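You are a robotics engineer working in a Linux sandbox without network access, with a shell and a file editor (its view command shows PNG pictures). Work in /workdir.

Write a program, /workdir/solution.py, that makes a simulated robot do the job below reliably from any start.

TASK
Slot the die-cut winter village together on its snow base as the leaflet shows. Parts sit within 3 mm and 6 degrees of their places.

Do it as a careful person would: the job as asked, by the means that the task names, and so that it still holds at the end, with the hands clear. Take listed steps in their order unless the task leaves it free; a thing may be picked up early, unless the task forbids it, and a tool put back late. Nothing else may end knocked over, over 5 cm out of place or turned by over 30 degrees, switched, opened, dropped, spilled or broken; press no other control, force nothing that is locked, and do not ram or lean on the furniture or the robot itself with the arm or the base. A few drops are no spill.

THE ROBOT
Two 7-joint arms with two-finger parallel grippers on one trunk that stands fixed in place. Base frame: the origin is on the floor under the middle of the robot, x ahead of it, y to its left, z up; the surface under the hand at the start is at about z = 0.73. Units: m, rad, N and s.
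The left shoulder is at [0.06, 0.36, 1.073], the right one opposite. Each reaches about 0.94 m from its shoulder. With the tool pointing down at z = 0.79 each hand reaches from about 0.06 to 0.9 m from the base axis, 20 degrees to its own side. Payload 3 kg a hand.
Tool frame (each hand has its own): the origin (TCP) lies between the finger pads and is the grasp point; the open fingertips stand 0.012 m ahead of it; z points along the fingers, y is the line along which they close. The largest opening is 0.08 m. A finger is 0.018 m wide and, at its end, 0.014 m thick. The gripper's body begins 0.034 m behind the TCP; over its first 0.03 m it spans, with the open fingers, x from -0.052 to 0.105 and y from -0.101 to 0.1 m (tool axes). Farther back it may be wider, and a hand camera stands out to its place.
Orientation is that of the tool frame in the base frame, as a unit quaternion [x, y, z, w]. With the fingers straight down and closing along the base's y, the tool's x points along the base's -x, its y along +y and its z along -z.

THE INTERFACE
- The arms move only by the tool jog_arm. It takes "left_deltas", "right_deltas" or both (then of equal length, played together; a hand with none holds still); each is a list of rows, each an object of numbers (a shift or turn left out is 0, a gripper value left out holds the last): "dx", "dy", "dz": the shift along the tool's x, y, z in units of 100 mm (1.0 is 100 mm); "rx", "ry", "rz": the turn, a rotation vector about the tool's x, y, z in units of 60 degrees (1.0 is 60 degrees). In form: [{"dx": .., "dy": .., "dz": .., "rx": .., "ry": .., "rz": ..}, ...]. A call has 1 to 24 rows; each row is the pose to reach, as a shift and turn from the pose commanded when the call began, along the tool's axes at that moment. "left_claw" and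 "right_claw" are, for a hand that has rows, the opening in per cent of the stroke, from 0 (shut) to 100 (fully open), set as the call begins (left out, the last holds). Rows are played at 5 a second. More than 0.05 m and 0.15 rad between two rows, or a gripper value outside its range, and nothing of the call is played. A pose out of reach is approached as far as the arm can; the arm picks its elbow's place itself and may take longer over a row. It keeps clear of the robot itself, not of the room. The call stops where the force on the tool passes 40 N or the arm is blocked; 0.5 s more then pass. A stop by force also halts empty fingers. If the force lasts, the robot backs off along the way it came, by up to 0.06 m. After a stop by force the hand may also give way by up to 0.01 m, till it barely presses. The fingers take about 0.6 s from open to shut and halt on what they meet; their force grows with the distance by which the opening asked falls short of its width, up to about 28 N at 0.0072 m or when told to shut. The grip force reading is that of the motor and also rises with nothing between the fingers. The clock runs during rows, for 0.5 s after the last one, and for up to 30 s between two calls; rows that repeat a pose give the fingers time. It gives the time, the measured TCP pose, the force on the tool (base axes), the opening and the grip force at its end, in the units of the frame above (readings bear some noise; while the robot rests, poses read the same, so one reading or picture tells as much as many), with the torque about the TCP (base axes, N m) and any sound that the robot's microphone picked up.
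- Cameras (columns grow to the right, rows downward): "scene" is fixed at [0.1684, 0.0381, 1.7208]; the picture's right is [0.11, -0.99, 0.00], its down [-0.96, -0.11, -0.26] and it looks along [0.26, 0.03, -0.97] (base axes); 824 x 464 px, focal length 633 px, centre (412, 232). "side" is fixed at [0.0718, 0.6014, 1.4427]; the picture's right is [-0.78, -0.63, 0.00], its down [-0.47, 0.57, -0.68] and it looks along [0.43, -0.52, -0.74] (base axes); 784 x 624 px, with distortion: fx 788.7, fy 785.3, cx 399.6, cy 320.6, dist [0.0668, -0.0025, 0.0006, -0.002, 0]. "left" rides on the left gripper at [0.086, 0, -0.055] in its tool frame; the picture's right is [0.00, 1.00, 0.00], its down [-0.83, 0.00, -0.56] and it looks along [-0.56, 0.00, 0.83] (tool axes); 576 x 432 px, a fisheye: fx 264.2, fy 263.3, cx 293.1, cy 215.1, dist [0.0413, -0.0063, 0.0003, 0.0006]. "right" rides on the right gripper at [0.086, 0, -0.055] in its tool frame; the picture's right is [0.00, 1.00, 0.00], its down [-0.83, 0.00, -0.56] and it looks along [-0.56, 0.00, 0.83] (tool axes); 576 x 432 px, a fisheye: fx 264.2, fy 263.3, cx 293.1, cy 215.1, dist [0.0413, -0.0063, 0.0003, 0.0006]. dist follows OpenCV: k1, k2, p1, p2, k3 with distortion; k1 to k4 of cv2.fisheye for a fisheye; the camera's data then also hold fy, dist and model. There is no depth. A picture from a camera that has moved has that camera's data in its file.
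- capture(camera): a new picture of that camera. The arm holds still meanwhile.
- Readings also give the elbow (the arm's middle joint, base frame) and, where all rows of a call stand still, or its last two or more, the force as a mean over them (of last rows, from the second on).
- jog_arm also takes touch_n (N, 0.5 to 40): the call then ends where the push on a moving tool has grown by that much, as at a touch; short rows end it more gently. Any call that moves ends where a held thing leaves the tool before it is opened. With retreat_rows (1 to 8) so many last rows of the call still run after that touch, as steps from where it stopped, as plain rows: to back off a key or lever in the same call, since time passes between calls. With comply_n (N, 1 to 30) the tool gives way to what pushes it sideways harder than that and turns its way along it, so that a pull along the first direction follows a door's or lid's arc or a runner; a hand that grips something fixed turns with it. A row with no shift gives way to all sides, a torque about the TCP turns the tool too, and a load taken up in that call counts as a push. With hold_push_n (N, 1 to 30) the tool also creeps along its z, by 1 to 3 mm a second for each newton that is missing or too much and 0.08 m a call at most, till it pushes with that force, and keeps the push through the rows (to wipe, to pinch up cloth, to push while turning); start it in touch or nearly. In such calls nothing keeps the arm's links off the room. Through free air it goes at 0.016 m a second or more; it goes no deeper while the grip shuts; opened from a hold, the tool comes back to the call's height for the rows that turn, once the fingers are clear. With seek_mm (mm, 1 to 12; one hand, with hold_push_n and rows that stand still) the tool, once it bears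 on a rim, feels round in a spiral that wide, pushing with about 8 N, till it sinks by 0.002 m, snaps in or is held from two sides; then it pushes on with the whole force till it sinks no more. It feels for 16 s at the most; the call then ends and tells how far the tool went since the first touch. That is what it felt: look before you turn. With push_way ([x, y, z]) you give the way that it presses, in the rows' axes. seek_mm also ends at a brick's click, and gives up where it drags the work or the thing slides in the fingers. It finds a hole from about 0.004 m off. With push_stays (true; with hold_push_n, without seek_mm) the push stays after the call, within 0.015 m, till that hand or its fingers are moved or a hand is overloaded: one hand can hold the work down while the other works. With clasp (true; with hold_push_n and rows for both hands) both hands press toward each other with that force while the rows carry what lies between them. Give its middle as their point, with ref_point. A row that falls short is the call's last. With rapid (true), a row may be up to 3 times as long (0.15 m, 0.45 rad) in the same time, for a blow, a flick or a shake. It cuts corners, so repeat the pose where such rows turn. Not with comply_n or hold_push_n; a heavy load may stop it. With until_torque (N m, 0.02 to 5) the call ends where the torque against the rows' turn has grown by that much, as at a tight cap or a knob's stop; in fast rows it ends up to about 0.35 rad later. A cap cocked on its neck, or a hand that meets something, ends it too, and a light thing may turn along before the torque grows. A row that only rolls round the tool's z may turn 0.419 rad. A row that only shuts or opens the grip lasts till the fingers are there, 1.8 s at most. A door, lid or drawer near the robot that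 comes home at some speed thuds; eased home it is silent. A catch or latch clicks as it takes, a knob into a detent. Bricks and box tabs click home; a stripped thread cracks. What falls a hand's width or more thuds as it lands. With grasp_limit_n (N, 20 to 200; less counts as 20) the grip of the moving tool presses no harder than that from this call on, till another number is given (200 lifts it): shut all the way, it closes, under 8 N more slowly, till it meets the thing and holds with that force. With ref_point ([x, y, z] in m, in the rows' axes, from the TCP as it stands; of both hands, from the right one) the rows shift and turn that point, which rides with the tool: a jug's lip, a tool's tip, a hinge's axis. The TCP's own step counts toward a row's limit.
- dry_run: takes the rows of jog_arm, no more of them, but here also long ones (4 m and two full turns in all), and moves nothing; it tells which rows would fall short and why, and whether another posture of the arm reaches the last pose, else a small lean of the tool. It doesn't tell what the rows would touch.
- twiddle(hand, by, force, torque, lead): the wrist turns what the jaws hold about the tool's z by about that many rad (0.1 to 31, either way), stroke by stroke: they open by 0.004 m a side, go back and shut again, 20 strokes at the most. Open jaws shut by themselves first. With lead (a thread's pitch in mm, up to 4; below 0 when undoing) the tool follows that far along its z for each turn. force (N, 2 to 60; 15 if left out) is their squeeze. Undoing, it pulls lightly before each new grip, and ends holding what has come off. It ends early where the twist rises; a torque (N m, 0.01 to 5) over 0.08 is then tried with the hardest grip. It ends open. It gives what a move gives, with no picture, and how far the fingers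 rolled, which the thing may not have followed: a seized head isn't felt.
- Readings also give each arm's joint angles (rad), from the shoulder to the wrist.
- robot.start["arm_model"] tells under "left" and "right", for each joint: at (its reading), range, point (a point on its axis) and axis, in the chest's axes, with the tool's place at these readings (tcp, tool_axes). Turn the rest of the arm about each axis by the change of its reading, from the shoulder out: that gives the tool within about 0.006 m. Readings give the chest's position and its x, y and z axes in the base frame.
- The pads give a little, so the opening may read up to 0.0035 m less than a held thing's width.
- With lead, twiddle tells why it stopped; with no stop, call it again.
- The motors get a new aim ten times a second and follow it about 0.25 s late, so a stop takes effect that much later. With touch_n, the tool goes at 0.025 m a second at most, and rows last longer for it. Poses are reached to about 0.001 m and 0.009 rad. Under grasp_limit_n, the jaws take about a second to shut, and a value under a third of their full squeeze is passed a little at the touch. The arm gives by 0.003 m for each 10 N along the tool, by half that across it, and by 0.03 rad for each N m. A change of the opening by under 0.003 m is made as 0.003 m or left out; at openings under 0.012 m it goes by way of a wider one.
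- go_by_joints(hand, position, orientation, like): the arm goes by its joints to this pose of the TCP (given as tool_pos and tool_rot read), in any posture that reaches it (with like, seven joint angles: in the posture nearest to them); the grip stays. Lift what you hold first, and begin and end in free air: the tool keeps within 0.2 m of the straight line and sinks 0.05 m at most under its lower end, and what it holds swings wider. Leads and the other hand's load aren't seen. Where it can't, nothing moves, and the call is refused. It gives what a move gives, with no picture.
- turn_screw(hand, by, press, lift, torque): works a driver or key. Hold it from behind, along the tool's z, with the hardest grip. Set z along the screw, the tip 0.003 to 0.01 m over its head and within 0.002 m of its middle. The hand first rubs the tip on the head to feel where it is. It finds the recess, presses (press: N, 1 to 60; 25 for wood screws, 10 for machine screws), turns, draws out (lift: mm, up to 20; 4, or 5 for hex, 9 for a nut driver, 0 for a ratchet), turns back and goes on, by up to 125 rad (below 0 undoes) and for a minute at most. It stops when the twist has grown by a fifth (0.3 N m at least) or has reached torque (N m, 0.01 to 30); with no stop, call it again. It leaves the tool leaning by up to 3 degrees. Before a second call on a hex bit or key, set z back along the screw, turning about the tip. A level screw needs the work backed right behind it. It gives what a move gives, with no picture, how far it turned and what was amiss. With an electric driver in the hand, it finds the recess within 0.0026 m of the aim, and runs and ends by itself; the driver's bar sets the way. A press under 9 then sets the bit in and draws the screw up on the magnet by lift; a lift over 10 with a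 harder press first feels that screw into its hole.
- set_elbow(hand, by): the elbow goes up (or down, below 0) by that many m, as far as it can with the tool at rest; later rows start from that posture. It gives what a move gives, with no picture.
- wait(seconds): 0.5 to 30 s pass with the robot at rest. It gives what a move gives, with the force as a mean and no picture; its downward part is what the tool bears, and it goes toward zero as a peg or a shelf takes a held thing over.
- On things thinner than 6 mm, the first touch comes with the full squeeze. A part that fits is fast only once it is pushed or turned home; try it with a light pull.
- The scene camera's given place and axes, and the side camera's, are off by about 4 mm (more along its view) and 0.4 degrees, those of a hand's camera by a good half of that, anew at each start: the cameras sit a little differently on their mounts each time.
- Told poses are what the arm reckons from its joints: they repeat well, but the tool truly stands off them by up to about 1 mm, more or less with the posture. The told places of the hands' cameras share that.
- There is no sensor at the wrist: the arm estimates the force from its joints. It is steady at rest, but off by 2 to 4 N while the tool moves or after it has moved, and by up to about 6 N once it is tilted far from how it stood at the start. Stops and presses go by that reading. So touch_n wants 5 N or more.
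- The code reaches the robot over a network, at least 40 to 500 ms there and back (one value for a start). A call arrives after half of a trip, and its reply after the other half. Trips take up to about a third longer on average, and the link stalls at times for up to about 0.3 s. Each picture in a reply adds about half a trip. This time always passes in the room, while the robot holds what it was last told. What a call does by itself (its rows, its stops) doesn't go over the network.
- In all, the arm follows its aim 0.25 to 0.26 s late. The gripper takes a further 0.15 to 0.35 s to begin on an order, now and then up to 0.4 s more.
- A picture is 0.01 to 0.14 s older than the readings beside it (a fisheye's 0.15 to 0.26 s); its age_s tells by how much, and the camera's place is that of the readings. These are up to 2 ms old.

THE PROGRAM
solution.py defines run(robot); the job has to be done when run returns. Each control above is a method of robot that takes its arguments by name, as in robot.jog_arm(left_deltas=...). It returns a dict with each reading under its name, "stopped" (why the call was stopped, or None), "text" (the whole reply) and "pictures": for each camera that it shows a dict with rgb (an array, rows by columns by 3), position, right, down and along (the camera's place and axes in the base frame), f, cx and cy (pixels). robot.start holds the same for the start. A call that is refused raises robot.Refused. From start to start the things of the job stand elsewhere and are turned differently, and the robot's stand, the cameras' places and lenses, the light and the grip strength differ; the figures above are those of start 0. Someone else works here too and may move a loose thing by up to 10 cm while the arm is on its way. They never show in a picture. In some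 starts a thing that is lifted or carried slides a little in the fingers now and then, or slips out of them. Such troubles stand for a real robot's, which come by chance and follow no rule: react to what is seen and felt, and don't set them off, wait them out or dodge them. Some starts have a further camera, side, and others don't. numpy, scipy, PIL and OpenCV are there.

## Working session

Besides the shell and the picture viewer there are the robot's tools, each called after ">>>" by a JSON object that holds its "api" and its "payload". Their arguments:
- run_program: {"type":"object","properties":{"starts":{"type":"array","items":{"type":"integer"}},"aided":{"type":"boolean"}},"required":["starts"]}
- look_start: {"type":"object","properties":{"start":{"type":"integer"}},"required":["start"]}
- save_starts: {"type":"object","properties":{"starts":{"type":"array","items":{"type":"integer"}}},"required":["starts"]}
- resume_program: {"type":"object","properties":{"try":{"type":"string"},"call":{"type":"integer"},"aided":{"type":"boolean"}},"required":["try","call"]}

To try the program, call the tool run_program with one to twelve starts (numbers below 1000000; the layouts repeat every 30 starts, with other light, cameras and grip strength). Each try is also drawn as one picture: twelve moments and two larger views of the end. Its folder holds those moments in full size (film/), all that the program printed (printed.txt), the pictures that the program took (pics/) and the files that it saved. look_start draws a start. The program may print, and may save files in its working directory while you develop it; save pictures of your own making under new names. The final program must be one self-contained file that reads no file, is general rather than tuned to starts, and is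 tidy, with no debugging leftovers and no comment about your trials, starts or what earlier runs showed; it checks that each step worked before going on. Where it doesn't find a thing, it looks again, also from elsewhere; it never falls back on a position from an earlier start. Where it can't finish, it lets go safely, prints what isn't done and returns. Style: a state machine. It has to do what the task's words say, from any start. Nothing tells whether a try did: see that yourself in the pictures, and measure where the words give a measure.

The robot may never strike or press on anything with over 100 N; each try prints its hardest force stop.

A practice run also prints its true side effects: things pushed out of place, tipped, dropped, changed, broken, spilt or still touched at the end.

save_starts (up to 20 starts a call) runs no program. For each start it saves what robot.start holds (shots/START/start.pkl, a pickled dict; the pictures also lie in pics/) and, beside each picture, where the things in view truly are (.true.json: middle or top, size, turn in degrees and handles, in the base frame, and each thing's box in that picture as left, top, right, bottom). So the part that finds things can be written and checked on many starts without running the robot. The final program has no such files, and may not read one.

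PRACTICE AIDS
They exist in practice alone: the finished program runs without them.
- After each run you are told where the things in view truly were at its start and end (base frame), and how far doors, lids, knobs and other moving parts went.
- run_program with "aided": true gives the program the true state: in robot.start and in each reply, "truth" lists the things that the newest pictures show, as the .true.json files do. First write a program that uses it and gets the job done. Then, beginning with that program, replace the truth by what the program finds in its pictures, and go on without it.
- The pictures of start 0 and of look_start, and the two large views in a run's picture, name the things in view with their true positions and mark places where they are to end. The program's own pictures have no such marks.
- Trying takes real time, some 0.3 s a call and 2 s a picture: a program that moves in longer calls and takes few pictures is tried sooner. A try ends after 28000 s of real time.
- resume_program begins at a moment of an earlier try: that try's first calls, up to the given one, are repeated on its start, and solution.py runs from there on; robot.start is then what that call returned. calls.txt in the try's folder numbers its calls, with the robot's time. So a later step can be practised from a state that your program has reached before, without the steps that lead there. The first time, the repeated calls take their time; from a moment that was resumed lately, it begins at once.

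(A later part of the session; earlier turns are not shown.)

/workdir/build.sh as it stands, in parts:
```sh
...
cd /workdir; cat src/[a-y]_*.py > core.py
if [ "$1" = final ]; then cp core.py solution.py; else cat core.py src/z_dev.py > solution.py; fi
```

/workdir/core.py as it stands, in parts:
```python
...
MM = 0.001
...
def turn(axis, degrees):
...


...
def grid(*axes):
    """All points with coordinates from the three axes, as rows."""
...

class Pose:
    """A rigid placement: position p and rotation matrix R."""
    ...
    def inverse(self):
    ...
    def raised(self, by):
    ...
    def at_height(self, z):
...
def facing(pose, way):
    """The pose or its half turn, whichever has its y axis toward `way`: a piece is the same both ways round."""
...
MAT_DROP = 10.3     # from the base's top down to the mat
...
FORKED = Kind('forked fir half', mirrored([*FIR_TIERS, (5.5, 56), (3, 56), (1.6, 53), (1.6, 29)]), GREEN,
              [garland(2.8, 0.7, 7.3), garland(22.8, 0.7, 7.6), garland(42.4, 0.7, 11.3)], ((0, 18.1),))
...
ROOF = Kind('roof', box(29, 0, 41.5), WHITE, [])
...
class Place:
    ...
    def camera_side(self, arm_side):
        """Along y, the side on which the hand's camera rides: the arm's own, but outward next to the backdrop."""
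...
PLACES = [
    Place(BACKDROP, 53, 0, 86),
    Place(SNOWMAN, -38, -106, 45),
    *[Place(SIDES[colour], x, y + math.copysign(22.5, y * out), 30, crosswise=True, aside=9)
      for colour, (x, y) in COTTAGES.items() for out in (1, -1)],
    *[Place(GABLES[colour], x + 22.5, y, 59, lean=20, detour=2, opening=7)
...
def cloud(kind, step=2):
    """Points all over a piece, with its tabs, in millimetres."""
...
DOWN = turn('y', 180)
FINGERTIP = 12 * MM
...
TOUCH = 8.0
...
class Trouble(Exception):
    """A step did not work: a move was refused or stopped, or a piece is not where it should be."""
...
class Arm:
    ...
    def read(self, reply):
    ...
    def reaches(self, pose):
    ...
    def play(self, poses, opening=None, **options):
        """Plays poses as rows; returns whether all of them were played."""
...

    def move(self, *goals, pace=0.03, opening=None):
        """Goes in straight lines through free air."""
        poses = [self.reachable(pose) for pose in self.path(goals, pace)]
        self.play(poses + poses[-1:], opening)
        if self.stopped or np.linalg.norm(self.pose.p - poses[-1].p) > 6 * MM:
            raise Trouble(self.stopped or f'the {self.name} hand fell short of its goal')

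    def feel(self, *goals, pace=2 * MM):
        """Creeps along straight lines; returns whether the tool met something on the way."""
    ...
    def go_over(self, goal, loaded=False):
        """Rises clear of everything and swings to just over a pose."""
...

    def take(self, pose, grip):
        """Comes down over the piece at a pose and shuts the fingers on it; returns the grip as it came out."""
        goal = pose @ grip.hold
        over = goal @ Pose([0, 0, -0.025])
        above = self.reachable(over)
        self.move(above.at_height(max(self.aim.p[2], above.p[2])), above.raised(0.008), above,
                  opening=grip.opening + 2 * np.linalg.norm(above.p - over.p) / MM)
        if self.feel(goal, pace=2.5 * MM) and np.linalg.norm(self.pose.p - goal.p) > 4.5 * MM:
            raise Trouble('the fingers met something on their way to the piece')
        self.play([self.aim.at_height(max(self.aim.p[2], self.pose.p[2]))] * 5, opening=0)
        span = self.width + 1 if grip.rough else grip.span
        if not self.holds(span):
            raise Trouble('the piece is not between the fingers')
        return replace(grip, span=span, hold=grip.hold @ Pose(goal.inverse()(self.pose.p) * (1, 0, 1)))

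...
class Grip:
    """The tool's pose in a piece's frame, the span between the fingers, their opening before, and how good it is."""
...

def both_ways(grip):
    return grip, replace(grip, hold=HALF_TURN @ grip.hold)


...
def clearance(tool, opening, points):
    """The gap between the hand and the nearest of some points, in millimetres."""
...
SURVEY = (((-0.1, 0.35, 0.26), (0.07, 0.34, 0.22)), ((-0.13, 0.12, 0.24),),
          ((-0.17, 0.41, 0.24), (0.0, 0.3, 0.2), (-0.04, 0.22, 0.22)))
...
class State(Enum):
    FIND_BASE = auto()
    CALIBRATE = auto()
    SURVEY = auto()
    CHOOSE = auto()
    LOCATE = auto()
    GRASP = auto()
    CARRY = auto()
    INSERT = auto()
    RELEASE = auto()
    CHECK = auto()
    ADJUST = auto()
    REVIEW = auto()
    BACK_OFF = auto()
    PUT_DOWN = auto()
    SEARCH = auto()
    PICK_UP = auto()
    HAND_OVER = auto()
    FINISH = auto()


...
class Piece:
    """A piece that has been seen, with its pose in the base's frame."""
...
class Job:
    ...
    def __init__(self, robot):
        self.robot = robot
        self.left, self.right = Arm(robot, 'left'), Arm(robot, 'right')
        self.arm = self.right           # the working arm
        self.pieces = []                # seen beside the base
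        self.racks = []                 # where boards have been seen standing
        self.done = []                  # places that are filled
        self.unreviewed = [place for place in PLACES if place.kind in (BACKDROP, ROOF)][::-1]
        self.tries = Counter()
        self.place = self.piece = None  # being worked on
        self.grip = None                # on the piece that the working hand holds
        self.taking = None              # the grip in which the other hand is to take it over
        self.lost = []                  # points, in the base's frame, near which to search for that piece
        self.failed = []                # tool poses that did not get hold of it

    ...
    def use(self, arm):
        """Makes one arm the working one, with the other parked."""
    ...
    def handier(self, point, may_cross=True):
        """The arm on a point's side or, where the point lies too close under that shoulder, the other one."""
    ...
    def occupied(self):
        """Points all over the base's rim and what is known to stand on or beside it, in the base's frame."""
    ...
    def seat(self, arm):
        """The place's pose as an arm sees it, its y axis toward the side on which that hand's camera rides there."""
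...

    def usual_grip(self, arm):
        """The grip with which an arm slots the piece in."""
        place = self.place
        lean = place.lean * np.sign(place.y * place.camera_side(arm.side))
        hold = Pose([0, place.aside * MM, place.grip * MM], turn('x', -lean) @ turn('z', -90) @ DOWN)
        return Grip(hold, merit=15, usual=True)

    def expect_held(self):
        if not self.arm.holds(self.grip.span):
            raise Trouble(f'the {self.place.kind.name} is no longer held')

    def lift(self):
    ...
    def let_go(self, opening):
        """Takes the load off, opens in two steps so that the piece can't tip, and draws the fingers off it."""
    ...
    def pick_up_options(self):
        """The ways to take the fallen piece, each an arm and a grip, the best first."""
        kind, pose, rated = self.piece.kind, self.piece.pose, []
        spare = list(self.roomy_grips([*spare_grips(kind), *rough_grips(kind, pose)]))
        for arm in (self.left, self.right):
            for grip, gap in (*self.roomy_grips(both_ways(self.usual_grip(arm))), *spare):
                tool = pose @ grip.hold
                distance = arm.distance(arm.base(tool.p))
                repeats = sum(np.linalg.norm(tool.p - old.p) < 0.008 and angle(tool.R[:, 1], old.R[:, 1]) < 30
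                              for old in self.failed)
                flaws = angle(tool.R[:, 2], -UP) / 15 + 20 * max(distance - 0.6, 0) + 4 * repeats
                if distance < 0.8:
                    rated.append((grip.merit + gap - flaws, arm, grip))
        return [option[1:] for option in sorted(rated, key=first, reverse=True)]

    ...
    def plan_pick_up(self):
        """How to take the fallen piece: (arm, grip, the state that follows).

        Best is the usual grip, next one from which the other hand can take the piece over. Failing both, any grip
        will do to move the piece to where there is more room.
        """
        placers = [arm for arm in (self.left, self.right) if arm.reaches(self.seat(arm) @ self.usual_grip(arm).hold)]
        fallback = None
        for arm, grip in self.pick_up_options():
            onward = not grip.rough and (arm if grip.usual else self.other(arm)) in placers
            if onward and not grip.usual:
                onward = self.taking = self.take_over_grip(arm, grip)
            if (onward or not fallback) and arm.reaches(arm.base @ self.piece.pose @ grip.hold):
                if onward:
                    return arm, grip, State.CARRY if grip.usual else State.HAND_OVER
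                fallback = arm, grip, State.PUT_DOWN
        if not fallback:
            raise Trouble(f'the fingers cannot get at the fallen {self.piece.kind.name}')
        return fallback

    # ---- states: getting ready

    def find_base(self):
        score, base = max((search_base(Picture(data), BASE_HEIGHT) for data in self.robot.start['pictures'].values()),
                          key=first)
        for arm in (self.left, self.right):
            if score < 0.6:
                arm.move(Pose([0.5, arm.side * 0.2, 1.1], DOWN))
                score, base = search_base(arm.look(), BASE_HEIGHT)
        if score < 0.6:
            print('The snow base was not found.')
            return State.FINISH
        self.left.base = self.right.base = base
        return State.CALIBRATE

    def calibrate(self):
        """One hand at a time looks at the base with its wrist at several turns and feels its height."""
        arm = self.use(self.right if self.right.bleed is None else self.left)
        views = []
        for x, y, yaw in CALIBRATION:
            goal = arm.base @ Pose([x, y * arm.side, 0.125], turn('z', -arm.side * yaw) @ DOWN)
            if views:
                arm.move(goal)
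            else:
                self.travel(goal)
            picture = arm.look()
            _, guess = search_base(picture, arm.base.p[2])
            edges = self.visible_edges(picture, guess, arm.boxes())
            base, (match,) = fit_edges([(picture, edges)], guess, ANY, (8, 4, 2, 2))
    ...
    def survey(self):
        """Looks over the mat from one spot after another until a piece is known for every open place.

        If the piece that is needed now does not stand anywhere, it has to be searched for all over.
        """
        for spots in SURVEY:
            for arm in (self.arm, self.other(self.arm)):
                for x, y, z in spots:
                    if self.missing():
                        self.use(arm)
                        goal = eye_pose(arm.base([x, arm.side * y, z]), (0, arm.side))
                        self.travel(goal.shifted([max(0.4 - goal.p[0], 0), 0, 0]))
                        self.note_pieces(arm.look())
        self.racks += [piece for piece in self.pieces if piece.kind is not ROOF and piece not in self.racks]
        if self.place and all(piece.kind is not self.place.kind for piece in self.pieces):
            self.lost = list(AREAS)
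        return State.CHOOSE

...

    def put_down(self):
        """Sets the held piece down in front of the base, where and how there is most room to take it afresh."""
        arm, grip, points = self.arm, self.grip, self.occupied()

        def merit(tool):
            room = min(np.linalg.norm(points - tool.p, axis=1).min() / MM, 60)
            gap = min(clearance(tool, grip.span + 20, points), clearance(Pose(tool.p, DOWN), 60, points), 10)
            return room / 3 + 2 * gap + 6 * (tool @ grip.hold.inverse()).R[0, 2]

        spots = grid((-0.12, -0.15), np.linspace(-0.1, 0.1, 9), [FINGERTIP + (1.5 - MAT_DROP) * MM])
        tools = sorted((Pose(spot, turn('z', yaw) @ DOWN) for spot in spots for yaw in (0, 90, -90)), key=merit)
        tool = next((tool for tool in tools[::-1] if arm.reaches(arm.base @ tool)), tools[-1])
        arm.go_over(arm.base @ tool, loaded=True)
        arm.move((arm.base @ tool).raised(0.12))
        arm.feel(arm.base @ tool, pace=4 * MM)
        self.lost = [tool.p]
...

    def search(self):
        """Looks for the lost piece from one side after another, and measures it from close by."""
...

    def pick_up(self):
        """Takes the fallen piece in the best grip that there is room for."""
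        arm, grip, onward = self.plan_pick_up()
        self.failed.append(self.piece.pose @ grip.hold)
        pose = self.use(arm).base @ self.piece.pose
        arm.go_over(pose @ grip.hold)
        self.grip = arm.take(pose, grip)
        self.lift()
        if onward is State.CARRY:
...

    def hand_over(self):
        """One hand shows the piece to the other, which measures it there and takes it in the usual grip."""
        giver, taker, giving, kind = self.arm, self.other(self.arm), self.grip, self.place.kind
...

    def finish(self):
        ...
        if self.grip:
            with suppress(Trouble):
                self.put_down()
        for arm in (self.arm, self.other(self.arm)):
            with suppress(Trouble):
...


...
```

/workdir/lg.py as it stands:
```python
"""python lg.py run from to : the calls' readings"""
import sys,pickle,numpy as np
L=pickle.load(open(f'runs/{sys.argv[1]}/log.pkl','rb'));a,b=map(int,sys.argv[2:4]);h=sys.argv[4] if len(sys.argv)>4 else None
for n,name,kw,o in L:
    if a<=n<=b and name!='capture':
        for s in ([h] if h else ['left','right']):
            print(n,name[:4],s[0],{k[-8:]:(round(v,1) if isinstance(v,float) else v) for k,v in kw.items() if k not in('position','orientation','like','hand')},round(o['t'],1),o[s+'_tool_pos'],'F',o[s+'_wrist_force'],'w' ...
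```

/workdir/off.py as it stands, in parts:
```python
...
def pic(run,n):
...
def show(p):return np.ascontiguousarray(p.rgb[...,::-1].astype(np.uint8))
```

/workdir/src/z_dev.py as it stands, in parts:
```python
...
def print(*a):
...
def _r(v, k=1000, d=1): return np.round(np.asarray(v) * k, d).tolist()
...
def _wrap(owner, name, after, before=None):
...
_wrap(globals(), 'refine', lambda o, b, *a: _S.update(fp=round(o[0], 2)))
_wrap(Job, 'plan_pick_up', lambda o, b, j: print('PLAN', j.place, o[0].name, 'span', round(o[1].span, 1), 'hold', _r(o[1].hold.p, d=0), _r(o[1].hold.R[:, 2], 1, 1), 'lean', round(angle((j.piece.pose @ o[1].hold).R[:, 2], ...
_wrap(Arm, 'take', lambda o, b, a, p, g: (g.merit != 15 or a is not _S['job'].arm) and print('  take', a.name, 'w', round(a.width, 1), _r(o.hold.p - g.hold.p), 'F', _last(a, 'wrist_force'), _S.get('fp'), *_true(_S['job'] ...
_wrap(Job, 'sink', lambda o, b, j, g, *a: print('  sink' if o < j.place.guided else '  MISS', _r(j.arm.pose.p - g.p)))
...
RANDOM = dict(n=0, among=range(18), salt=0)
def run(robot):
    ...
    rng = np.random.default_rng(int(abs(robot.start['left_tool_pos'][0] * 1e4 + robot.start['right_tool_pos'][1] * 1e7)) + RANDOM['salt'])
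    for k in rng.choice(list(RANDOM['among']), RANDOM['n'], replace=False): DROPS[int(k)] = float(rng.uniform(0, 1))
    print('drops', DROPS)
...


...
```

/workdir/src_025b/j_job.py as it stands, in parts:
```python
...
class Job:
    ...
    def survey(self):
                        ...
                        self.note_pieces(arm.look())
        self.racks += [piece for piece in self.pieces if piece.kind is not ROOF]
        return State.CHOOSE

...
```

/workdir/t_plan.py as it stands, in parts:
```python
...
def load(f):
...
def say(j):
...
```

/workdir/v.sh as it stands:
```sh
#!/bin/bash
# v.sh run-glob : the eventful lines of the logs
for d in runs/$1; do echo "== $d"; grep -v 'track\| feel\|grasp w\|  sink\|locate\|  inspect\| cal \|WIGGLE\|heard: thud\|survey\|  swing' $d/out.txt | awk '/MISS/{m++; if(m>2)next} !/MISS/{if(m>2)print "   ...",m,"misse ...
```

```bash
cd /workdir && python - <<'E'
import re
def sub(f,a,b,n=1):
    p='src/'+f; s=open(p).read(); assert s.count(a)==n,(f,a,s.count(a)); open(p,'w').write(s.replace(a,b))
# wary descent
sub('h_arm.py','''    def move(self, *goals, pace=0.03, opening=None):
''','''    def move(self, *goals, pace=0.03, **options):
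''')
sub('h_arm.py','self.play(poses + poses[-1:], opening)','self.play(poses + poses[-1:], **options)')
sub('h_arm.py','''    def take(self, pose, grip):
        """Comes down over the piece at a pose and shuts the fingers on it; returns the grip as it came out."""
''','''    def take(self, pose, grip, wary=False):
        """Comes down over the piece at a pose and shuts the fingers on it; returns the grip as it came out.

        A wary hand goes by feel all the way from over the tallest piece.
        """
''')
sub('h_arm.py','''        self.move(above.at_height(max(self.aim.p[2], above.p[2])), above.raised(0.008), above,
                  opening=grip.opening + 2 * np.linalg.norm(above.p - over.p) / MM)
''','''        clear = above.at_height(max(above.p[2], self.base.p[2] + 0.13)) if wary else above
        self.move(clear.at_height(max(self.aim.p[2], clear.p[2])), clear.raised(0.008), clear,
                  opening=grip.opening + 2 * np.linalg.norm(above.p - over.p) / MM)
        if wary:
            self.move(above, pace=5 * MM, touch_n=TOUCH)
''')
sub('j_job.py','''        arm.go_over(pose @ grip.hold)
        self.grip = arm.take(pose, grip)
''','''        arm.go_over(pose @ grip.hold)
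        self.grip = arm.take(pose, grip, wary=True)
''')
# usual_grip as a function
sub('j_job.py','''    def usual_grip(self, arm):
        """The grip with which an arm slots the piece in."""
        place = self.place
        lean = place.lean * np.sign(place.y * place.camera_side(arm.side))
        hold = Pose([0, place.aside * MM, place.grip * MM], turn('x', -lean) @ turn('z', -90) @ DOWN)
        return Grip(hold, merit=15, usual=True)

''','')
sub('i_grips.py','''def both_ways(grip):''','''def usual_grip(place, arm):
    """The grip with which an arm slots a piece into a place."""
    lean = place.lean * np.sign(place.y * place.camera_side(arm.side))
    hold = Pose([0, place.aside * MM, place.grip * MM], turn('x', -lean) @ turn('z', -90) @ DOWN)
    return Grip(hold, merit=15, usual=True)


def both_ways(grip):''')
s=open('src/j_job.py').read()
s=s.replace('self.usual_grip(','usual_grip(self.place, ')
open('src/j_job.py','w').write(s)
sub('j_job.py','self.seat(arm), usual_grip(self.place, arm)\n','self.seat(arm), usual_grip(place, arm)\n')
sub('j_job.py','''        for taking in sorted(both_ways(usual_grip(self.place, taker)), key=partial(hands_apart, giving), reverse=True):
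''','''        for taking in sorted(both_ways(usual_grip(self.place, taker)), key=partial(hands_apart, giving), reverse=True):
''')
sub('j_job.py','''        placers = [arm for arm in (self.left, self.right) if arm.reaches(self.seat(arm) @ usual_grip(self.place, arm).hold)]
''','''        placers = [arm for arm in (self.left, self.right)
                   if arm.reaches(self.seat(arm) @ usual_grip(self.place, arm).hold)]
''')
sub('j_job.py',"raise Trouble(f'the {self.place.kind.name} is no longer held')","raise Trouble('the piece is no longer held')")
# fresh survey
sub('j_job.py','''        for spots in SURVEY:
''','''        self.pieces = []
        for spots in SURVEY:
''')
sub('j_job.py',"if piece.kind is not ROOF and piece not in self.racks]","if piece.kind is not ROOF]")
# make room
sub('j_job.py',"    PICK_UP = auto()\n","    PICK_UP = auto()\n    MAKE_ROOM = auto()\n")
sub('j_job.py','''        if not fallback:
            raise Trouble(f'the fingers cannot get at the fallen {self.piece.kind.name}')
        return fallback
''','''        return fallback

    def neighbour(self):
        """The nearest board that stands in a rack close by the fallen piece and has not been tried yet, if any."""
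        own = self.piece.pose(cloud(self.piece.kind, 6) * MM)
        gaps = [(np.linalg.norm((own - piece.pose.p)[:, :2], axis=1).min() / MM - piece.kind.half, piece)
                for piece in self.pieces if piece in self.racks and not self.tries[piece]]
        gap, piece = min(gaps, key=first, default=(math.inf, None))
        return piece if gap < 40 else None

    def set_down(self):
        """Sets what is held down in front of the base, where and how there is most room; returns the tool's pose."""
        arm, grip, points = self.arm, self.grip, self.occupied()

        def merit(tool):
            room = min(np.linalg.norm(points - tool.p, axis=1).min() / MM, 60)
            gap = min(clearance(tool, grip.span + 20, points), clearance(Pose(tool.p, DOWN), 60, points), 10)
            across, _, up = (tool @ grip.hold.inverse()).R[0]
            return room / 3 + 2 * gap + 6 * up + 3 * abs(across)

        spots = grid((-0.12, -0.15), np.linspace(-0.1, 0.1, 9), [FINGERTIP + (1.5 - MAT_DROP) * MM])
        tools = sorted((Pose(spot, turn('z', yaw) @ DOWN) for spot in spots for yaw in (0, 90, -90)), key=merit)
        goal = arm.base @ next((tool for tool in tools[::-1] if arm.reaches(arm.base @ tool)), tools[-1])
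        arm.go_over(goal, loaded=True)
        arm.move(goal.raised(0.12))
        arm.feel(goal, pace=4 * MM)
        tool = arm.base.inverse() @ arm.pose
        self.let_go(20)
        return tool
''')
s=open('src/j_job.py').read()
a=s.index('    def put_down(self):'); b=s.index('    def search(self):')
s=s[:a]+'''    def put_down(self):
        """Puts the held piece down, so as to take it afresh."""
        self.lost = [self.set_down().p]
        return State.CHOOSE

'''+s[b:]
open('src/j_job.py','w').write(s)
sub('j_job.py','''        """Takes the fallen piece in the best grip that there is room for."""
        arm, grip, onward = self.plan_pick_up()
''','''        """Takes the fallen piece in the best grip that there is room for."""
        arm, grip, onward = self.plan_pick_up() or (None, None, None)
        if (not grip or grip.rough or len(self.failed) > 2) and self.neighbour():
            return State.MAKE_ROOM
        if not grip:
            raise Trouble(f'the fingers cannot get at the fallen {self.piece.kind.name}')
''')
sub('j_job.py','''    def hand_over(self):
''','''    def make_room(self):
        """Takes a board that stands in the fingers' way out of its rack and sets it aside."""
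        piece = self.neighbour()
        self.tries[piece] += 1
        arm = self.use(self.handier(piece.pose.p, may_cross=False))
        pose = facing(arm.base @ piece.pose, [0, arm.side, 0])
        grip = usual_grip(next(place for place in PLACES[::-1] if place.kind is piece.kind), arm)
        arm.go_over(pose @ grip.hold)
        self.grip = grip = arm.take(pose, grip, wary=True)
        self.pieces.remove(piece)
        self.lift()
        self.pieces.append(Piece(piece.kind, self.set_down() @ grip.hold.inverse()))
        return State.CHOOSE

    def hand_over(self):
''')
sub('j_job.py','''            with suppress(Trouble):
                self.put_down()
''','''            with suppress(Trouble):
                self.set_down()
''')
sub('j_job.py','''        """How to take the fallen piece: (arm, grip, the state that follows).
''','''        """How to take the fallen piece: (arm, grip, the state that follows), or None.
''')
# dev
sub('z_dev.py',"_wrap(Job, 'plan_pick_up', lambda o, b, j: print(","_wrap(Job, 'make_room', lambda o, b, j: print('MAKE_ROOM', j.pieces[-1].kind.name, _r(j.pieces[-1].pose.p, d=0)))\n_wrap(Job, 'plan_pick_up', lambda o, b, j: o and print(")
sub('z_dev.py',"float(rng.uniform(0, 1))","float(rng.uniform(*RANDOM['part']))")
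sub('z_dev.py',"salt=0)","salt=0, part=(0, 1))")
sub('z_dev.py',"_wrap(Arm, 'take', lambda o, b, a, p, g:","_wrap(Arm, 'take', lambda o, b, a, p, g, **k:")
E
./build.sh;  awk 'length>120{print FILENAME":"FNR": "length}' core.py; export OMP_NUM_THREADS=1; python - <<'E'
from t_plan import *
j=load('runs/027_start6/plan360.pkl'); p=Piece(FORKED,Pose([.005,-.219,-.0022])); j.pieces.append(p); j.racks.append(p)
say(j); n=j.neighbour(); print(n.kind.name,n.pose.p)
E
echo "RANDOM.update(n=3, among=[6,7,8,9,12,13,14], part=(0.25,0.55), salt=5)" >> solution.py; python -c "import solution" && rm -f out.txt
```

```text
red gable at (-18.5, 48) 194 right PUT_DOWN 25.3 R [10.  7. 40.] [-1.  -0.1 -0.2] lean 0 gap 6.8 1.8
forked fir half [ 0.005  -0.219  -0.0022]
```

>>> {"api": "run_program", "payload": {"starts": [6,8,11,21,22], "aided": true}}

```text
start 6: the program ran to its end; ended at 1312 s after 568 calls; force stops 0; side effects: none; picture: runs/028_start6/film.png
truly, at the start (base frame, m): night sky backdrop middle [0.61, 0.317, 0.798], turned -90.0 degrees; red cottage side middle [0.4, 0.36, 0.768], turned -90.0 degrees; red cottage gable middle [0.47, 0.274, 0.78], turned -90.0 degrees; red cottage side middle [0.4, -0.272, 0.768], turned -90.0 degrees; red cottage gable middle [0.61, -0.25, 0.78], turned -90.0 degrees; blue cottage side middle [0.4, 0.274, 0.768], turned -90.0 degrees; blue cottage gable middle [0.54, 0.36, 0.78], turned -90.0 degrees; blue cottage side middle [0.4, -0.142, 0.768], turned -90.0 degrees; blue cottage gable middle [0.47, -0.164, 0.78], turned -90.0 degrees; green forked fir half middle [0.47, 0.36, 0.78], turned -90.0 degrees; teal starred fir half middle [0.54, 0.274, 0.786], turned -90.0 degrees; green forked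 fir half middle [0.54, -0.164, 0.78], turned -90.0 degrees; teal starred fir half middle [0.61, -0.164, 0.786], turned -90.0 degrees; green forked fir half middle [0.47, -0.25, 0.78], turned -90.0 degrees; teal starred fir half middle [0.54, -0.25, 0.786], turned -90.0 degrees; board snowman middle [0.4, -0.207, 0.776], turned -90.0 degrees
truly, at the end (base frame, m): night sky backdrop middle [0.591, 0.055, 0.8], turned -90.0 degrees; red cottage side middle [0.539, 0.125, 0.77], turned 0.0 degrees; red cottage gable middle [0.562, 0.103, 0.782], turned -90.0 degrees; red cottage side middle [0.539, 0.081, 0.77], turned 180.0 degrees; red cottage gable middle [0.441, 0.07, 0.748], turned 179.0 degrees; blue cottage side middle [0.539, 0.029, 0.77], turned 0.0 degrees; blue cottage gable middle [0.54, 0.36, 0.78], turned -90.0 degrees; blue cottage side middle [0.538, -0.015, 0.77], turned 180.0 degrees; blue cottage gable middle [0.561, 0.006, 0.782], turned -90.0 degrees; green forked fir half middle [0.47, 0.36, 0.78], turned -90.0 degrees; teal starred fir half middle [0.54, 0.274, 0.786], turned -90.0 degrees; green forked fir half middle [0.349, 0.006, 0.748], turned -90.0 degrees; teal starred fir half middle [0.363, 0.061, 0.748], turned -96.0 degrees; green forked fir half middle [0.47, -0.25, 0.78], turned -90.0 degrees; teal starred fir half middle [0.414, -0.045, 0.786], turned 180.0 degrees; board snowman middle [0.497, -0.051, 0.778], turned -90.0 degrees

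start 8: the program ran to its end; ended at 1374 s after 677 calls; force stops 0; side effects: none; picture: runs/028_start8/film.png
truly, at the start (base frame, m): night sky backdrop middle [0.61, 0.317, 0.798], turned -90.0 degrees; red cottage side middle [0.4, 0.36, 0.768], turned -90.0 degrees; red cottage gable middle [0.47, 0.274, 0.78], turned -90.0 degrees; red cottage side middle [0.4, -0.272, 0.768], turned -90.0 degrees; red cottage gable middle [0.61, -0.25, 0.78], turned -90.0 degrees; blue cottage side middle [0.4, 0.274, 0.768], turned -90.0 degrees; blue cottage gable middle [0.54, 0.36, 0.78], turned -90.0 degrees; blue cottage side middle [0.4, -0.142, 0.768], turned -90.0 degrees; blue cottage gable middle [0.47, -0.164, 0.78], turned -90.0 degrees; green forked fir half middle [0.47, 0.36, 0.78], turned -90.0 degrees; teal starred fir half middle [0.54, 0.274, 0.786], turned -90.0 degrees; green forked fir half middle [0.54, -0.164, 0.78], turned -90.0 degrees; teal starred fir half middle [0.61, -0.164, 0.786], turned -90.0 degrees; green forked fir half middle [0.47, -0.25, 0.78], turned -90.0 degrees; teal starred fir half middle [0.54, -0.25, 0.786], turned -90.0 degrees; board snowman middle [0.4, -0.207, 0.776], turned -90.0 degrees
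truly, at the end (base frame, m): night sky backdrop middle [0.587, 0.055, 0.8], turned -90.0 degrees; red cottage side middle [0.539, 0.126, 0.77], turned 0.0 degrees; red cottage gable middle [0.561, 0.104, 0.782], turned -90.0 degrees; red cottage side middle [0.539, 0.081, 0.77], turned -180.0 degrees; red cottage gable middle [0.516, 0.103, 0.782], turned -90.0 degrees; blue cottage side middle [0.538, 0.03, 0.77], turned 0.0 degrees; blue cottage gable middle [0.516, 0.007, 0.782], turned -90.0 degrees; blue cottage side middle [0.538, -0.015, 0.77], turned 180.0 degrees; blue cottage gable middle [0.561, 0.007, 0.782], turned -90.0 degrees; green forked fir half middle [0.561, 0.168, 0.782], turned -90.0 degrees; teal starred fir half middle [0.561, 0.168, 0.797], turned 1.0 degrees; green forked fir half middle [0.561, -0.056, 0.782], turned -90.0 degrees; teal starred fir half middle [0.561, -0.056, 0.797], turned -180.0 degrees; green forked fir half middle [0.501, 0.164, 0.782], turned -90.0 degrees; teal starred fir half middle [0.501, 0.164, 0.797], turned -180.0 degrees; board snowman middle [0.497, -0.051, 0.778], turned -90.0 degrees

start 11: the program ran to its end; ended at 1468 s after 686 calls; force stops 0; side effects: none; picture: runs/028_start11/film.png
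truly, at the start (base frame, m): night sky backdrop middle [0.61, 0.267, 0.798], turned -90.0 degrees; red cottage side middle [0.4, 0.31, 0.768], turned -90.0 degrees; red cottage gable middle [0.47, 0.224, 0.78], turned -90.0 degrees; red cottage side middle [0.4, -0.322, 0.768], turned -90.0 degrees; red cottage gable middle [0.61, -0.3, 0.78], turned -90.0 degrees; blue cottage side middle [0.4, 0.224, 0.768], turned -90.0 degrees; blue cottage gable middle [0.54, 0.31, 0.78], turned -90.0 degrees; blue cottage side middle [0.4, -0.192, 0.768], turned -90.0 degrees; blue cottage gable middle [0.47, -0.214, 0.78], turned -90.0 degrees; green forked fir half middle [0.47, 0.31, 0.78], turned -90.0 degrees; teal starred fir half middle [0.54, 0.224, 0.786], turned -90.0 degrees; green forked fir half middle [0.54, -0.214, 0.78], turned -90.0 degrees; teal starred fir half middle [0.61, -0.214, 0.786], turned -90.0 degrees; green forked fir half middle [0.47, -0.3, 0.78], turned -90.0 degrees; teal starred fir half middle [0.54, -0.3, 0.786], turned -90.0 degrees; board snowman middle [0.4, -0.257, 0.776], turned -90.0 degrees
truly, at the end (base frame, m): night sky backdrop middle [0.589, 0.005, 0.8], turned -90.0 degrees; red cottage side middle [0.54, 0.076, 0.77], turned 0.0 degrees; red cottage gable middle [0.562, 0.053, 0.782], turned -90.0 degrees; red cottage side middle [0.54, 0.031, 0.77], turned -180.0 degrees; red cottage gable middle [0.517, 0.053, 0.782], turned -90.0 degrees; blue cottage side middle [0.54, -0.021, 0.77], turned 0.0 degrees; blue cottage gable middle [0.517, -0.043, 0.782], turned -90.0 degrees; blue cottage side middle [0.54, -0.065, 0.77], turned -180.0 degrees; blue cottage gable middle [0.562, -0.043, 0.782], turned -90.0 degrees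; green forked fir half middle [0.561, 0.117, 0.782], turned -90.0 degrees; teal starred fir half middle [0.501, 0.114, 0.797], turned 0.0 degrees; green forked fir half middle [0.562, -0.107, 0.782], turned -90.0 degrees; teal starred fir half middle [0.561, 0.117, 0.797], turned -180.0 degrees; green forked fir half middle [0.501, 0.113, 0.782], turned -90.0 degrees; teal starred fir half middle [0.562, -0.107, 0.797], turned -180.0 degrees; board snowman middle [0.498, -0.101, 0.778], turned -90.0 degrees

start 21: the program ran to its end; ended at 1577 s after 741 calls; force stops 0; side effects: none; picture: runs/028_start21/film.png
truly, at the start (base frame, m): night sky backdrop middle [0.61, 0.217, 0.798], turned -90.0 degrees; red cottage side middle [0.4, 0.26, 0.768], turned -90.0 degrees; red cottage gable middle [0.47, 0.174, 0.78], turned -90.0 degrees; red cottage side middle [0.4, -0.372, 0.768], turned -90.0 degrees; red cottage gable middle [0.61, -0.35, 0.78], turned -90.0 degrees; blue cottage side middle [0.4, 0.174, 0.768], turned -90.0 degrees; blue cottage gable middle [0.54, 0.26, 0.78], turned -90.0 degrees; blue cottage side middle [0.4, -0.242, 0.768], turned -90.0 degrees; blue cottage gable middle [0.47, -0.264, 0.78], turned -90.0 degrees; green forked fir half middle [0.47, 0.26, 0.78], turned -90.0 degrees; teal starred fir half middle [0.54, 0.174, 0.786], turned -90.0 degrees; green forked fir half middle [0.54, -0.264, 0.78], turned -90.0 degrees; teal starred fir half middle [0.61, -0.264, 0.786], turned -90.0 degrees; green forked fir half middle [0.47, -0.35, 0.78], turned -90.0 degrees; teal starred fir half middle [0.54, -0.35, 0.786], turned -90.0 degrees; board snowman middle [0.4, -0.307, 0.776], turned -90.0 degrees
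truly, at the end (base frame, m): night sky backdrop middle [0.588, -0.044, 0.8], turned -90.0 degrees; red cottage side middle [0.539, 0.026, 0.77], turned 0.0 degrees; red cottage gable middle [0.561, 0.004, 0.782], turned -90.0 degrees; red cottage side middle [0.539, -0.019, 0.77], turned -180.0 degrees; red cottage gable middle [0.516, 0.004, 0.782], turned 90.0 degrees; blue cottage side middle [0.539, -0.07, 0.77], turned 0.0 degrees; blue cottage gable middle [0.516, -0.092, 0.782], turned -90.0 degrees; blue cottage side middle [0.539, -0.115, 0.77], turned 180.0 degrees; blue cottage gable middle [0.561, -0.092, 0.782], turned -90.0 degrees; green forked fir half middle [0.501, 0.064, 0.782], turned -90.0 degrees; teal starred fir half middle [0.56, 0.068, 0.797], turned 0.0 degrees; green forked fir half middle [0.561, 0.068, 0.782], turned -90.0 degrees; teal starred fir half middle [0.561, -0.157, 0.797], turned -178.0 degrees; green forked fir half middle [0.561, -0.157, 0.782], turned -90.0 degrees; teal starred fir half middle [0.501, 0.064, 0.797], turned -180.0 degrees; board snowman middle [0.497, -0.15, 0.778], turned -90.0 degrees

start 22: the program ran to its end; ended at 1324 s after 661 calls; force stops 0; side effects: none; picture: runs/028_start22/film.png
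truly, at the start (base frame, m): night sky backdrop middle [0.66, 0.267, 0.798], turned -90.0 degrees; red cottage side middle [0.45, 0.31, 0.768], turned -90.0 degrees; red cottage gable middle [0.52, 0.224, 0.78], turned -90.0 degrees; red cottage side middle [0.45, -0.322, 0.768], turned -90.0 degrees; red cottage gable middle [0.66, -0.3, 0.78], turned -90.0 degrees; blue cottage side middle [0.45, 0.224, 0.768], turned -90.0 degrees; blue cottage gable middle [0.59, 0.31, 0.78], turned -90.0 degrees; blue cottage side middle [0.45, -0.192, 0.768], turned -90.0 degrees; blue cottage gable middle [0.52, -0.214, 0.78], turned -90.0 degrees; green forked fir half middle [0.52, 0.31, 0.78], turned -90.0 degrees; teal starred fir half middle [0.59, 0.224, 0.786], turned -90.0 degrees; green forked fir half middle [0.59, -0.214, 0.78], turned -90.0 degrees; teal starred fir half middle [0.66, -0.214, 0.786], turned -90.0 degrees; green forked fir half middle [0.52, -0.3, 0.78], turned -90.0 degrees; teal starred fir half middle [0.59, -0.3, 0.786], turned -90.0 degrees; board snowman middle [0.45, -0.257, 0.776], turned -90.0 degrees
truly, at the end (base frame, m): night sky backdrop middle [0.637, 0.005, 0.8], turned -90.0 degrees; red cottage side middle [0.588, 0.075, 0.77], turned 0.0 degrees; red cottage gable middle [0.611, 0.053, 0.782], turned -90.0 degrees; red cottage side middle [0.588, 0.03, 0.77], turned -180.0 degrees; red cottage gable middle [0.566, 0.053, 0.782], turned -90.0 degrees; blue cottage side middle [0.588, -0.021, 0.77], turned 0.0 degrees; blue cottage gable middle [0.566, -0.043, 0.782], turned -90.0 degrees; blue cottage side middle [0.588, -0.066, 0.77], turned 180.0 degrees; blue cottage gable middle [0.611, -0.043, 0.782], turned -90.0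 degrees; green forked fir half middle [0.611, 0.117, 0.782], turned -90.0 degrees; teal starred fir half middle [0.611, 0.116, 0.797], turned 0.0 degrees; green forked fir half middle [0.61, -0.107, 0.782], turned -90.0 degrees; teal starred fir half middle [0.61, -0.106, 0.797], turned 180.0 degrees; green forked fir half middle [0.551, 0.113, 0.782], turned -90.0 degrees; teal starred fir half middle [0.551, 0.113, 0.797], turned -180.0 degrees; board snowman middle [0.547, -0.101, 0.778], turned -90.0 degrees
```

```bash
cd /workdir; cp -r src src_028; ./v.sh '028_start6' 170 60
```

```text
== runs/028_start6
[0 p0 0s] drops {8: 0.28848306074092855, 14: 0.274281662251671, 9: 0.3360423536205614}
[165 p32 291s]   MISS [0.4, -0.2, 7.8]
[224 p40 388s] DROP 8 red gable at (-18.5, 48) [0.566, -0.088, 0.909]
[224 p40 388s] CARRY: the piece is no longer held
[239 p45 423s]   measure 0.94 [562.0, -193.0, 755.0] n [0.19, -0.01, 0.98] up [-0.95, -0.27, 0.18] err [-1.1, 0.6, 0.7] -75.0 80
[239 p45 423s] PLAN red gable at (-18.5, 48) right span 48.0 hold [11.0, 0.0, 11.0] [-1.0, 0.0, -0.2] lean 4 gap PUT_DOWN 
[244 p45 447s] PICK_UP: the fingers met something on their way to the piece
[260 p50 482s]   measure 0.94 [562.0, -193.0, 756.0] n [0.19, -0.01, 0.98] up [-0.95, -0.27, 0.18] err [-1.0, 0.5, 0.9] -75.0 80
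[260 p50 482s] PLAN red gable at (-18.5, 48) right span 48.0 hold [11.0, 0.0, 11.0] [-1.0, 0.0, -0.2] lean 4 gap PUT_DOWN 
[265 p50 507s] PICK_UP: the fingers met something on their way to the piece
[281 p55 541s]   measure 0.93 [562.0, -193.0, 755.0] n [0.19, -0.02, 0.98] up [-0.95, -0.27, 0.18] err [-1.1, 0.5, 0.5] -75.0 80
[281 p55 541s] PLAN red gable at (-18.5, 48) right span 48.0 hold [11.0, 0.0, 11.0] [-1.0, 0.0, -0.2] lean 4 gap PUT_DOWN 
[286 p55 565s] PICK_UP: the fingers met something on their way to the piece
[302 p60 602s]   measure 0.94 [562.0, -193.0, 756.0] n [0.19, -0.01, 0.98] up [-0.95, -0.27, 0.18] err [-1.0, 0.3, 0.7] -75.0 80
[302 p60 602s] PLAN red gable at (-18.5, 48) right span 52.3 hold [10.0, 1.0, 27.0] [-1.0, -0.0, 0.0] lean 12 gap PUT_DOWN ROUGH
[317 p60 643s] MAKE_ROOM forked fir half [-150.0, -50.0, -3.0]
[331 p65 674s]   measure 0.95 [562.0, -193.0, 756.0] n [0.18, -0.01, 0.98] up [-0.95, -0.27, 0.17] err [-0.9, 0.6, 1.0] -75.0 80
[331 p65 674s] PLAN red gable at (-18.5, 48) right span 48.0 hold [5.0, 0.0, 21.0] [-1.0, 0.0, -0.2] lean 4 gap PUT_DOWN 
[346 p65 713s] MAKE_ROOM starred fir half [-119.0, 1.0, -11.0]
[360 p70 745s]   measure 0.95 [562.0, -193.0, 756.0] n [0.18, -0.01, 0.98] up [-0.95, -0.27, 0.17] err [-1.0, 0.4, 0.8] -75.0 80
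[360 p70 745s] PLAN red gable at (-18.5, 48) right span 48.0 hold [11.0, 0.0, 16.0] [-1.0, 0.0, -0.2] lean 4 gap 2.6 
[375 p70 789s] MAKE_ROOM starred fir half [-120.0, -100.0, -11.0]
[389 p75 820s]   measure 0.95 [562.0, -192.0, 755.0] n [0.18, -0.01, 0.98] up [-0.95, -0.27, 0.17] err [-0.7, 0.6, 0.4] -75.0 80
[389 p75 820s] PLAN red gable at (-18.5, 48) right span 48.0 hold [11.0, 0.0, 16.0] [-1.0, 0.0, -0.2] lean 4 gap 2.6 
[395 p75 848s]   take right w 46.7 [0.7, 0.0, 0.2] F [-0.4, -0.4, 1.9] 0.95 err [-0.7, 0.6, 0.4] -75.0 80
[400 p75 859s] STOP stopped in row 6 (right hand): the held thing left the tool; the commanded pose is now the measured one
[405 p75 867s] HAND_OVER: stopped in row 6 (right hand): the held thing left the tool; the commanded pose is now the measured one
[419 p80 901s]   measure 0.95 [440.0, 74.0, 749.0] n [-0.01, 0.04, 1.0] up [0.01, 1.0, -0.04] err [-0.8, 0.3, 0.8] 179.0 90
[419 p80 901s] PICK_UP: the fingers cannot get at the fallen red gable
[436 p85 949s]   measure 0.96 [441.0, 73.0, 749.0] n [-0.01, -0.02, 1.0] up [0.02, 1.0, 0.02] err [0.4, -1.2, 0.6] 179.0 90
[436 p85 949s] PICK_UP: the fingers cannot get at the fallen red gable
[452 p90 994s]   measure 0.95 [441.0, 73.0, 748.0] n [0.0, -0.0, 1.0] up [0.02, 1.0, 0.0] err [0.2, -1.2, 0.3] 179.0 90
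[452 p90 994s] PICK_UP: the fingers cannot get at the fallen red gable
[468 p95 1037s]   measure 0.95 [441.0, 73.0, 749.0] n [-0.01, -0.02, 1.0] up [0.02, 1.0, 0.02] err [0.2, -1.4, 0.5] 179.0 90
[468 p95 1037s] PICK_UP: the fingers cannot get at the fallen red gable
[484 p100 1082s]   measure 0.95 [442.0, 73.0, 748.0] n [-0.0, -0.01, 1.0] up [0.02, 1.0, 0.01] err [0.4, -1.3, 0.3] 179.0 90
[484 p100 1082s] PICK_UP: the fingers cannot get at the fallen red gable
[500 p105 1127s]   measure 0.95 [441.0, 73.0, 749.0] n [-0.01, -0.02, 1.0] up [0.02, 1.0, 0.02] err [0.4, -1.2, 0.4] 179.0 90
[500 p105 1127s] PICK_UP: the fingers cannot get at the fallen red gable
[516 p110 1169s]   measure 0.96 [442.0, 73.0, 748.0] n [-0.0, -0.02, 1.0] up [0.02, 1.0, 0.02] err [0.4, -1.1, 0.4] 179.0 90
[516 p110 1169s] PICK_UP: the fingers cannot get at the fallen red gable
[532 p115 1211s]   measure 0.96 [441.0, 73.0, 749.0] n [-0.0, -0.02, 1.0] up [0.02, 1.0, 0.02] err [0.3, -1.1, 0.5] 179.0 90
[532 p115 1211s] PICK_UP: the fingers cannot get at the fallen red gable
[548 p120 1254s]   measure 0.96 [442.0, 73.0, 749.0] n [-0.01, -0.01, 1.0] up [0.02, 1.0, 0.01] err [0.5, -1.1, 0.6] 179.0 90
[548 p120 1254s] PICK_UP: the fingers cannot get at the fallen red gable
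[564 p125 1295s]   measure 0.95 [442.0, 73.0, 749.0] n [-0.01, -0.02, 1.0] up [0.02, 1.0, 0.02] err [0.4, -1.1, 0.7] 179.0 90
[564 p125 1295s] PICK_UP: the fingers cannot get at the fallen red gable
[568 p125 1312s] cpu 507
```

```bash
cd /workdir && for s in 8 11 21 22; do echo "== $s"; grep 'DROP\|PLAN\|MAKE_ROOM\|[A-Z_]\{5,\}:\|SHOVED\|ADJUST\|ELBOW\|Trace' runs/028_start$s/out.txt | grep -v 'no longer held' | sed 's/ hold .* lean/ lean/' | cut -c1-130; done
```

```text
== 8
[205 p37 360s] DROP 7 blue gable at (26.5, -48) [0.535, -0.041, 0.931]
[220 p42 396s] PLAN blue gable at (26.5, -48) left span 24 lean 38 gap 7.7 
[226 p42 422s] PICK_UP: the fingers met something on their way to the piece
[243 p47 461s] PLAN blue gable at (26.5, -48) left span 24 lean 39 gap 7.7 
[249 p47 488s] PICK_UP: the fingers met something on their way to the piece
[266 p52 529s] PLAN blue gable at (26.5, -48) left span 24 lean 39 gap 7.7 
[277 p52 565s] HAND_OVER: stopped in row 6 (left hand): the held thing left the tool; the commanded pose is now the measured one
[292 p57 609s] PLAN blue gable at (26.5, -48) left span 48.0 lean 14 gap PUT_DOWN 
[323 p62 693s] PLAN blue gable at (26.5, -48) left span 48.0 lean 0 gap 12.6 
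[480 p84 970s] DROP 13 forked fir half at (26, -112) [0.56, -0.057, 0.865]
[496 p89 1014s] PLAN forked fir half at (26, -112) left span 35.0 lean 10 gap 10.5 
[544 p94 1113s] DROP 14 forked fir half at (-34, 108) [0.487, -0.014, 0.904]
[559 p99 1157s] PLAN forked fir half at (-34, 108) right span 3.0 lean 6 gap 3.0 
[669 p115 1363s] ADJUST backdrop at (53, 0)
== 11
[73 p20 165s] PLAN backdrop at (53, 0) left span 3.0 lean 0 gap CARRY 
[210 p38 435s] DROP 6 red gable at (26.5, 48) [0.536, 0.103, 0.93]
[225 p43 470s] PLAN red gable at (26.5, 48) right span 48.0 lean 10 gap 13.0 
[313 p54 650s] DROP 9 blue gable at (-18.5, -48) [0.524, 0.076, 0.906]
[458 p83 977s] ADJUST roof at (4, -48)
[519 p92 1084s] DROP 14 forked fir half at (-34, 108) [0.494, -0.005, 0.904]
[534 p97 1131s] PLAN forked fir half at (-34, 108) right span 3.0 lean 17 gap CARRY 
[563 p100 1191s] CARRY: stopped in row 5 (right hand): the held thing left the tool; the commanded pose is now the measured one
[578 p105 1243s] PLAN starred fir half at (26, 112) right span 35.0 lean 24 gap 2.8 
[678 p121 1455s] ADJUST backdrop at (53, 0)
== 21
[190 p34 357s] DROP 6 red gable at (26.5, 48) [0.548, 0.029, 0.93]
[205 p39 392s] PLAN red gable at (26.5, 48) right span 24 lean 38 gap 19.6 
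[230 p44 469s] PLAN red gable at (26.5, 48) left span 64.5 lean 10 gap PUT_DOWN 
[260 p49 549s] PLAN red gable at (26.5, 48) right span 48.0 lean 0 gap 12.6 
[308 p54 657s] DROP 7 blue gable at (26.5, -48) [0.537, -0.142, 0.93]
[323 p59 689s] PLAN blue gable at (26.5, -48) left span 48.0 lean 50 gap 9.8 
[329 p59 716s] PICK_UP: the fingers met something on their way to the piece
[346 p64 757s] PLAN blue gable at (26.5, -48) left span 24 lean 38 gap 7.7 
[394 p69 863s] DROP 8 red gable at (-18.5, 48) [0.546, -0.105, 0.906]
[409 p74 894s] PLAN red gable at (-18.5, 48) right span 45.3 lean 12 gap PUT_DOWN ROUGH
[424 p74 938s] MAKE_ROOM forked fir half [-150.0, 100.0, -3.0]
[438 p79 972s] PLAN red gable at (-18.5, 48) right span 48.0 lean 20 gap 6.6 
[545 p95 1178s] LOCATE: the forked fir half is not where it was
[561 p100 1227s] PLAN forked fir half at (26, 112) right span 35.0 lean 0 gap 13.0 
== 22
[254 p43 447s] DROP 9 blue gable at (-18.5, -48) [0.573, 0.073, 0.907]
[269 p48 490s] PLAN blue gable at (-18.5, -48) left span 3.0 lean 15 gap 4.7 
[331 p56 600s] ADJUST roof at (4, 48)
[374 p63 672s] DROP 12 forked fir half at (26, 112) [0.576, 0.19, 0.901]
[389 p68 714s] PLAN forked fir half at (26, 112) left span 35.0 lean 11 gap PUT_DOWN 
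[419 p73 804s] PLAN forked fir half at (26, 112) right span 35.0 lean 0 gap 13.0 
[469 p78 909s] DROP 13 forked fir half at (26, -112) [0.609, -0.106, 0.864]
[485 p83 955s] PLAN forked fir half at (26, -112) right span 26.0 lean 13 gap PUT_DOWN 
[516 p88 1054s] PLAN forked fir half at (26, -112) left span 35.0 lean 0 gap 13.0 
[643 p107 1296s] ADJUST backdrop at (53, 0)
[653 p108 1312s] ADJUST backdrop at (53, 0)
```

```bash
cd /workdir && for s in 6 8 21; do grep -B1 'met something' runs/028_start$s/out.txt | grep feel | cut -c1-120; done; python lg.py 028_start6 241 245 right;  python lg.py 028_start6 393 401 right; python - <<'E'
from off import *
ims=[show(pic('028_start6',n)) for n in (43,45,79,80)]
ims=[cv2.resize(i[20:330,90:500],None,fx=1.5,fy=1.5,interpolation=cv2.INTER_CUBIC) for i in ims]
cv2.imwrite('v/a.png',np.vstack([np.hstack(ims[:2]),np.hstack(ims[2:])]))
E
```

```text
[244 p45 447s]   feel True rest [0.9, -1.3, 8.1] F [0.1, -0.7, 2.5] w 57.0
[265 p50 507s]   feel True rest [0.6, -1.0, 6.7] F [0.1, 1.2, 1.8] w 57.1
[286 p55 565s]   feel True rest [0.4, -0.8, 6.9] F [-0.4, 1.0, 1.8] w 57.2
[226 p42 422s]   feel True rest [-5.1, -0.2, 6.8] F [-0.3, 1.0, -1.1] w 33.2
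[249 p47 488s]   feel True rest [-5.8, -0.6, 7.3] F [0.5, 0.3, -0.9] w 33.3
[329 p59 716s]   feel True rest [-10.2, -0.3, 10.3] F [2.3, 1.0, -0.1] w 57.4
241 go_b r {} 437.3 [0.58, -0.1882, 0.9684] F [-0.1, 0.8, 1.1] w 0.021 
242 jog_ r {'ght_claw': np.float64(71.2)} 439.1 [0.5803, -0.1898, 0.8883] F [-1.0, 0.1, 1.7] w 0.057 
243 jog_ r {'touch_n': 8.0} 444.0 [0.5802, -0.1893, 0.7885] F [0.4, -0.5, 2.5] w 0.057 
244 jog_ r {'touch_n': 8.0} 446.6 [0.5814, -0.1893, 0.7716] F [0.1, -0.7, 2.5] w 0.057 stopped in row 10 (right hand): the force on the tool changed by as mu
245 jog_ r {'ght_claw': 78.8} 448.6 [0.5806, -0.1884, 0.7717] F [0.2, 0.0, 3.4] w 0.063 
393 jog_ r {'touch_n': 8.0} 843.4 [0.5754, -0.1911, 0.7892] F [0.2, 0.1, 1.5] w 0.0566 
394 jog_ r {'touch_n': 8.0} 846.1 [0.5762, -0.1898, 0.765] F [-0.4, -0.5, 1.8] w 0.0566 
395 jog_ r {'ght_claw': 0.0} 848.1 [0.5761, -0.1899, 0.7649] F [-0.4, -0.4, 1.9] w 0.0467 
396 jog_ r {} 849.5 [0.5758, -0.19, 0.777] F [-0.5, 2.4, -0.3] w 0.0467 
397 jog_ r {} 851.8 [0.5755, -0.1898, 0.9887] F [-0.2, -0.2, 0.4] w 0.0467 
398 go_b r {} 854.9 [0.4397, -0.1127, 0.9882] F [2.4, 0.2, 2.4] w 0.0467 
399 go_b r {} 857.2 [0.4399, -0.1126, 0.9883] F [0.5, 1.4, 0.9] w 0.0467 
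400 jog_ r {} 858.8 [0.4399, 0.0277, 0.969] F [0.9, 1.0, 1.6] w 0.0367 stopped in row 6 (right hand): the held thing left the tool; the comma
401 jog_ r {'eft_claw': 37.5} 860.8 [0.44, 0.0279, 0.9689] F [0.7, 0.7, 1.3] w 0.0 
```

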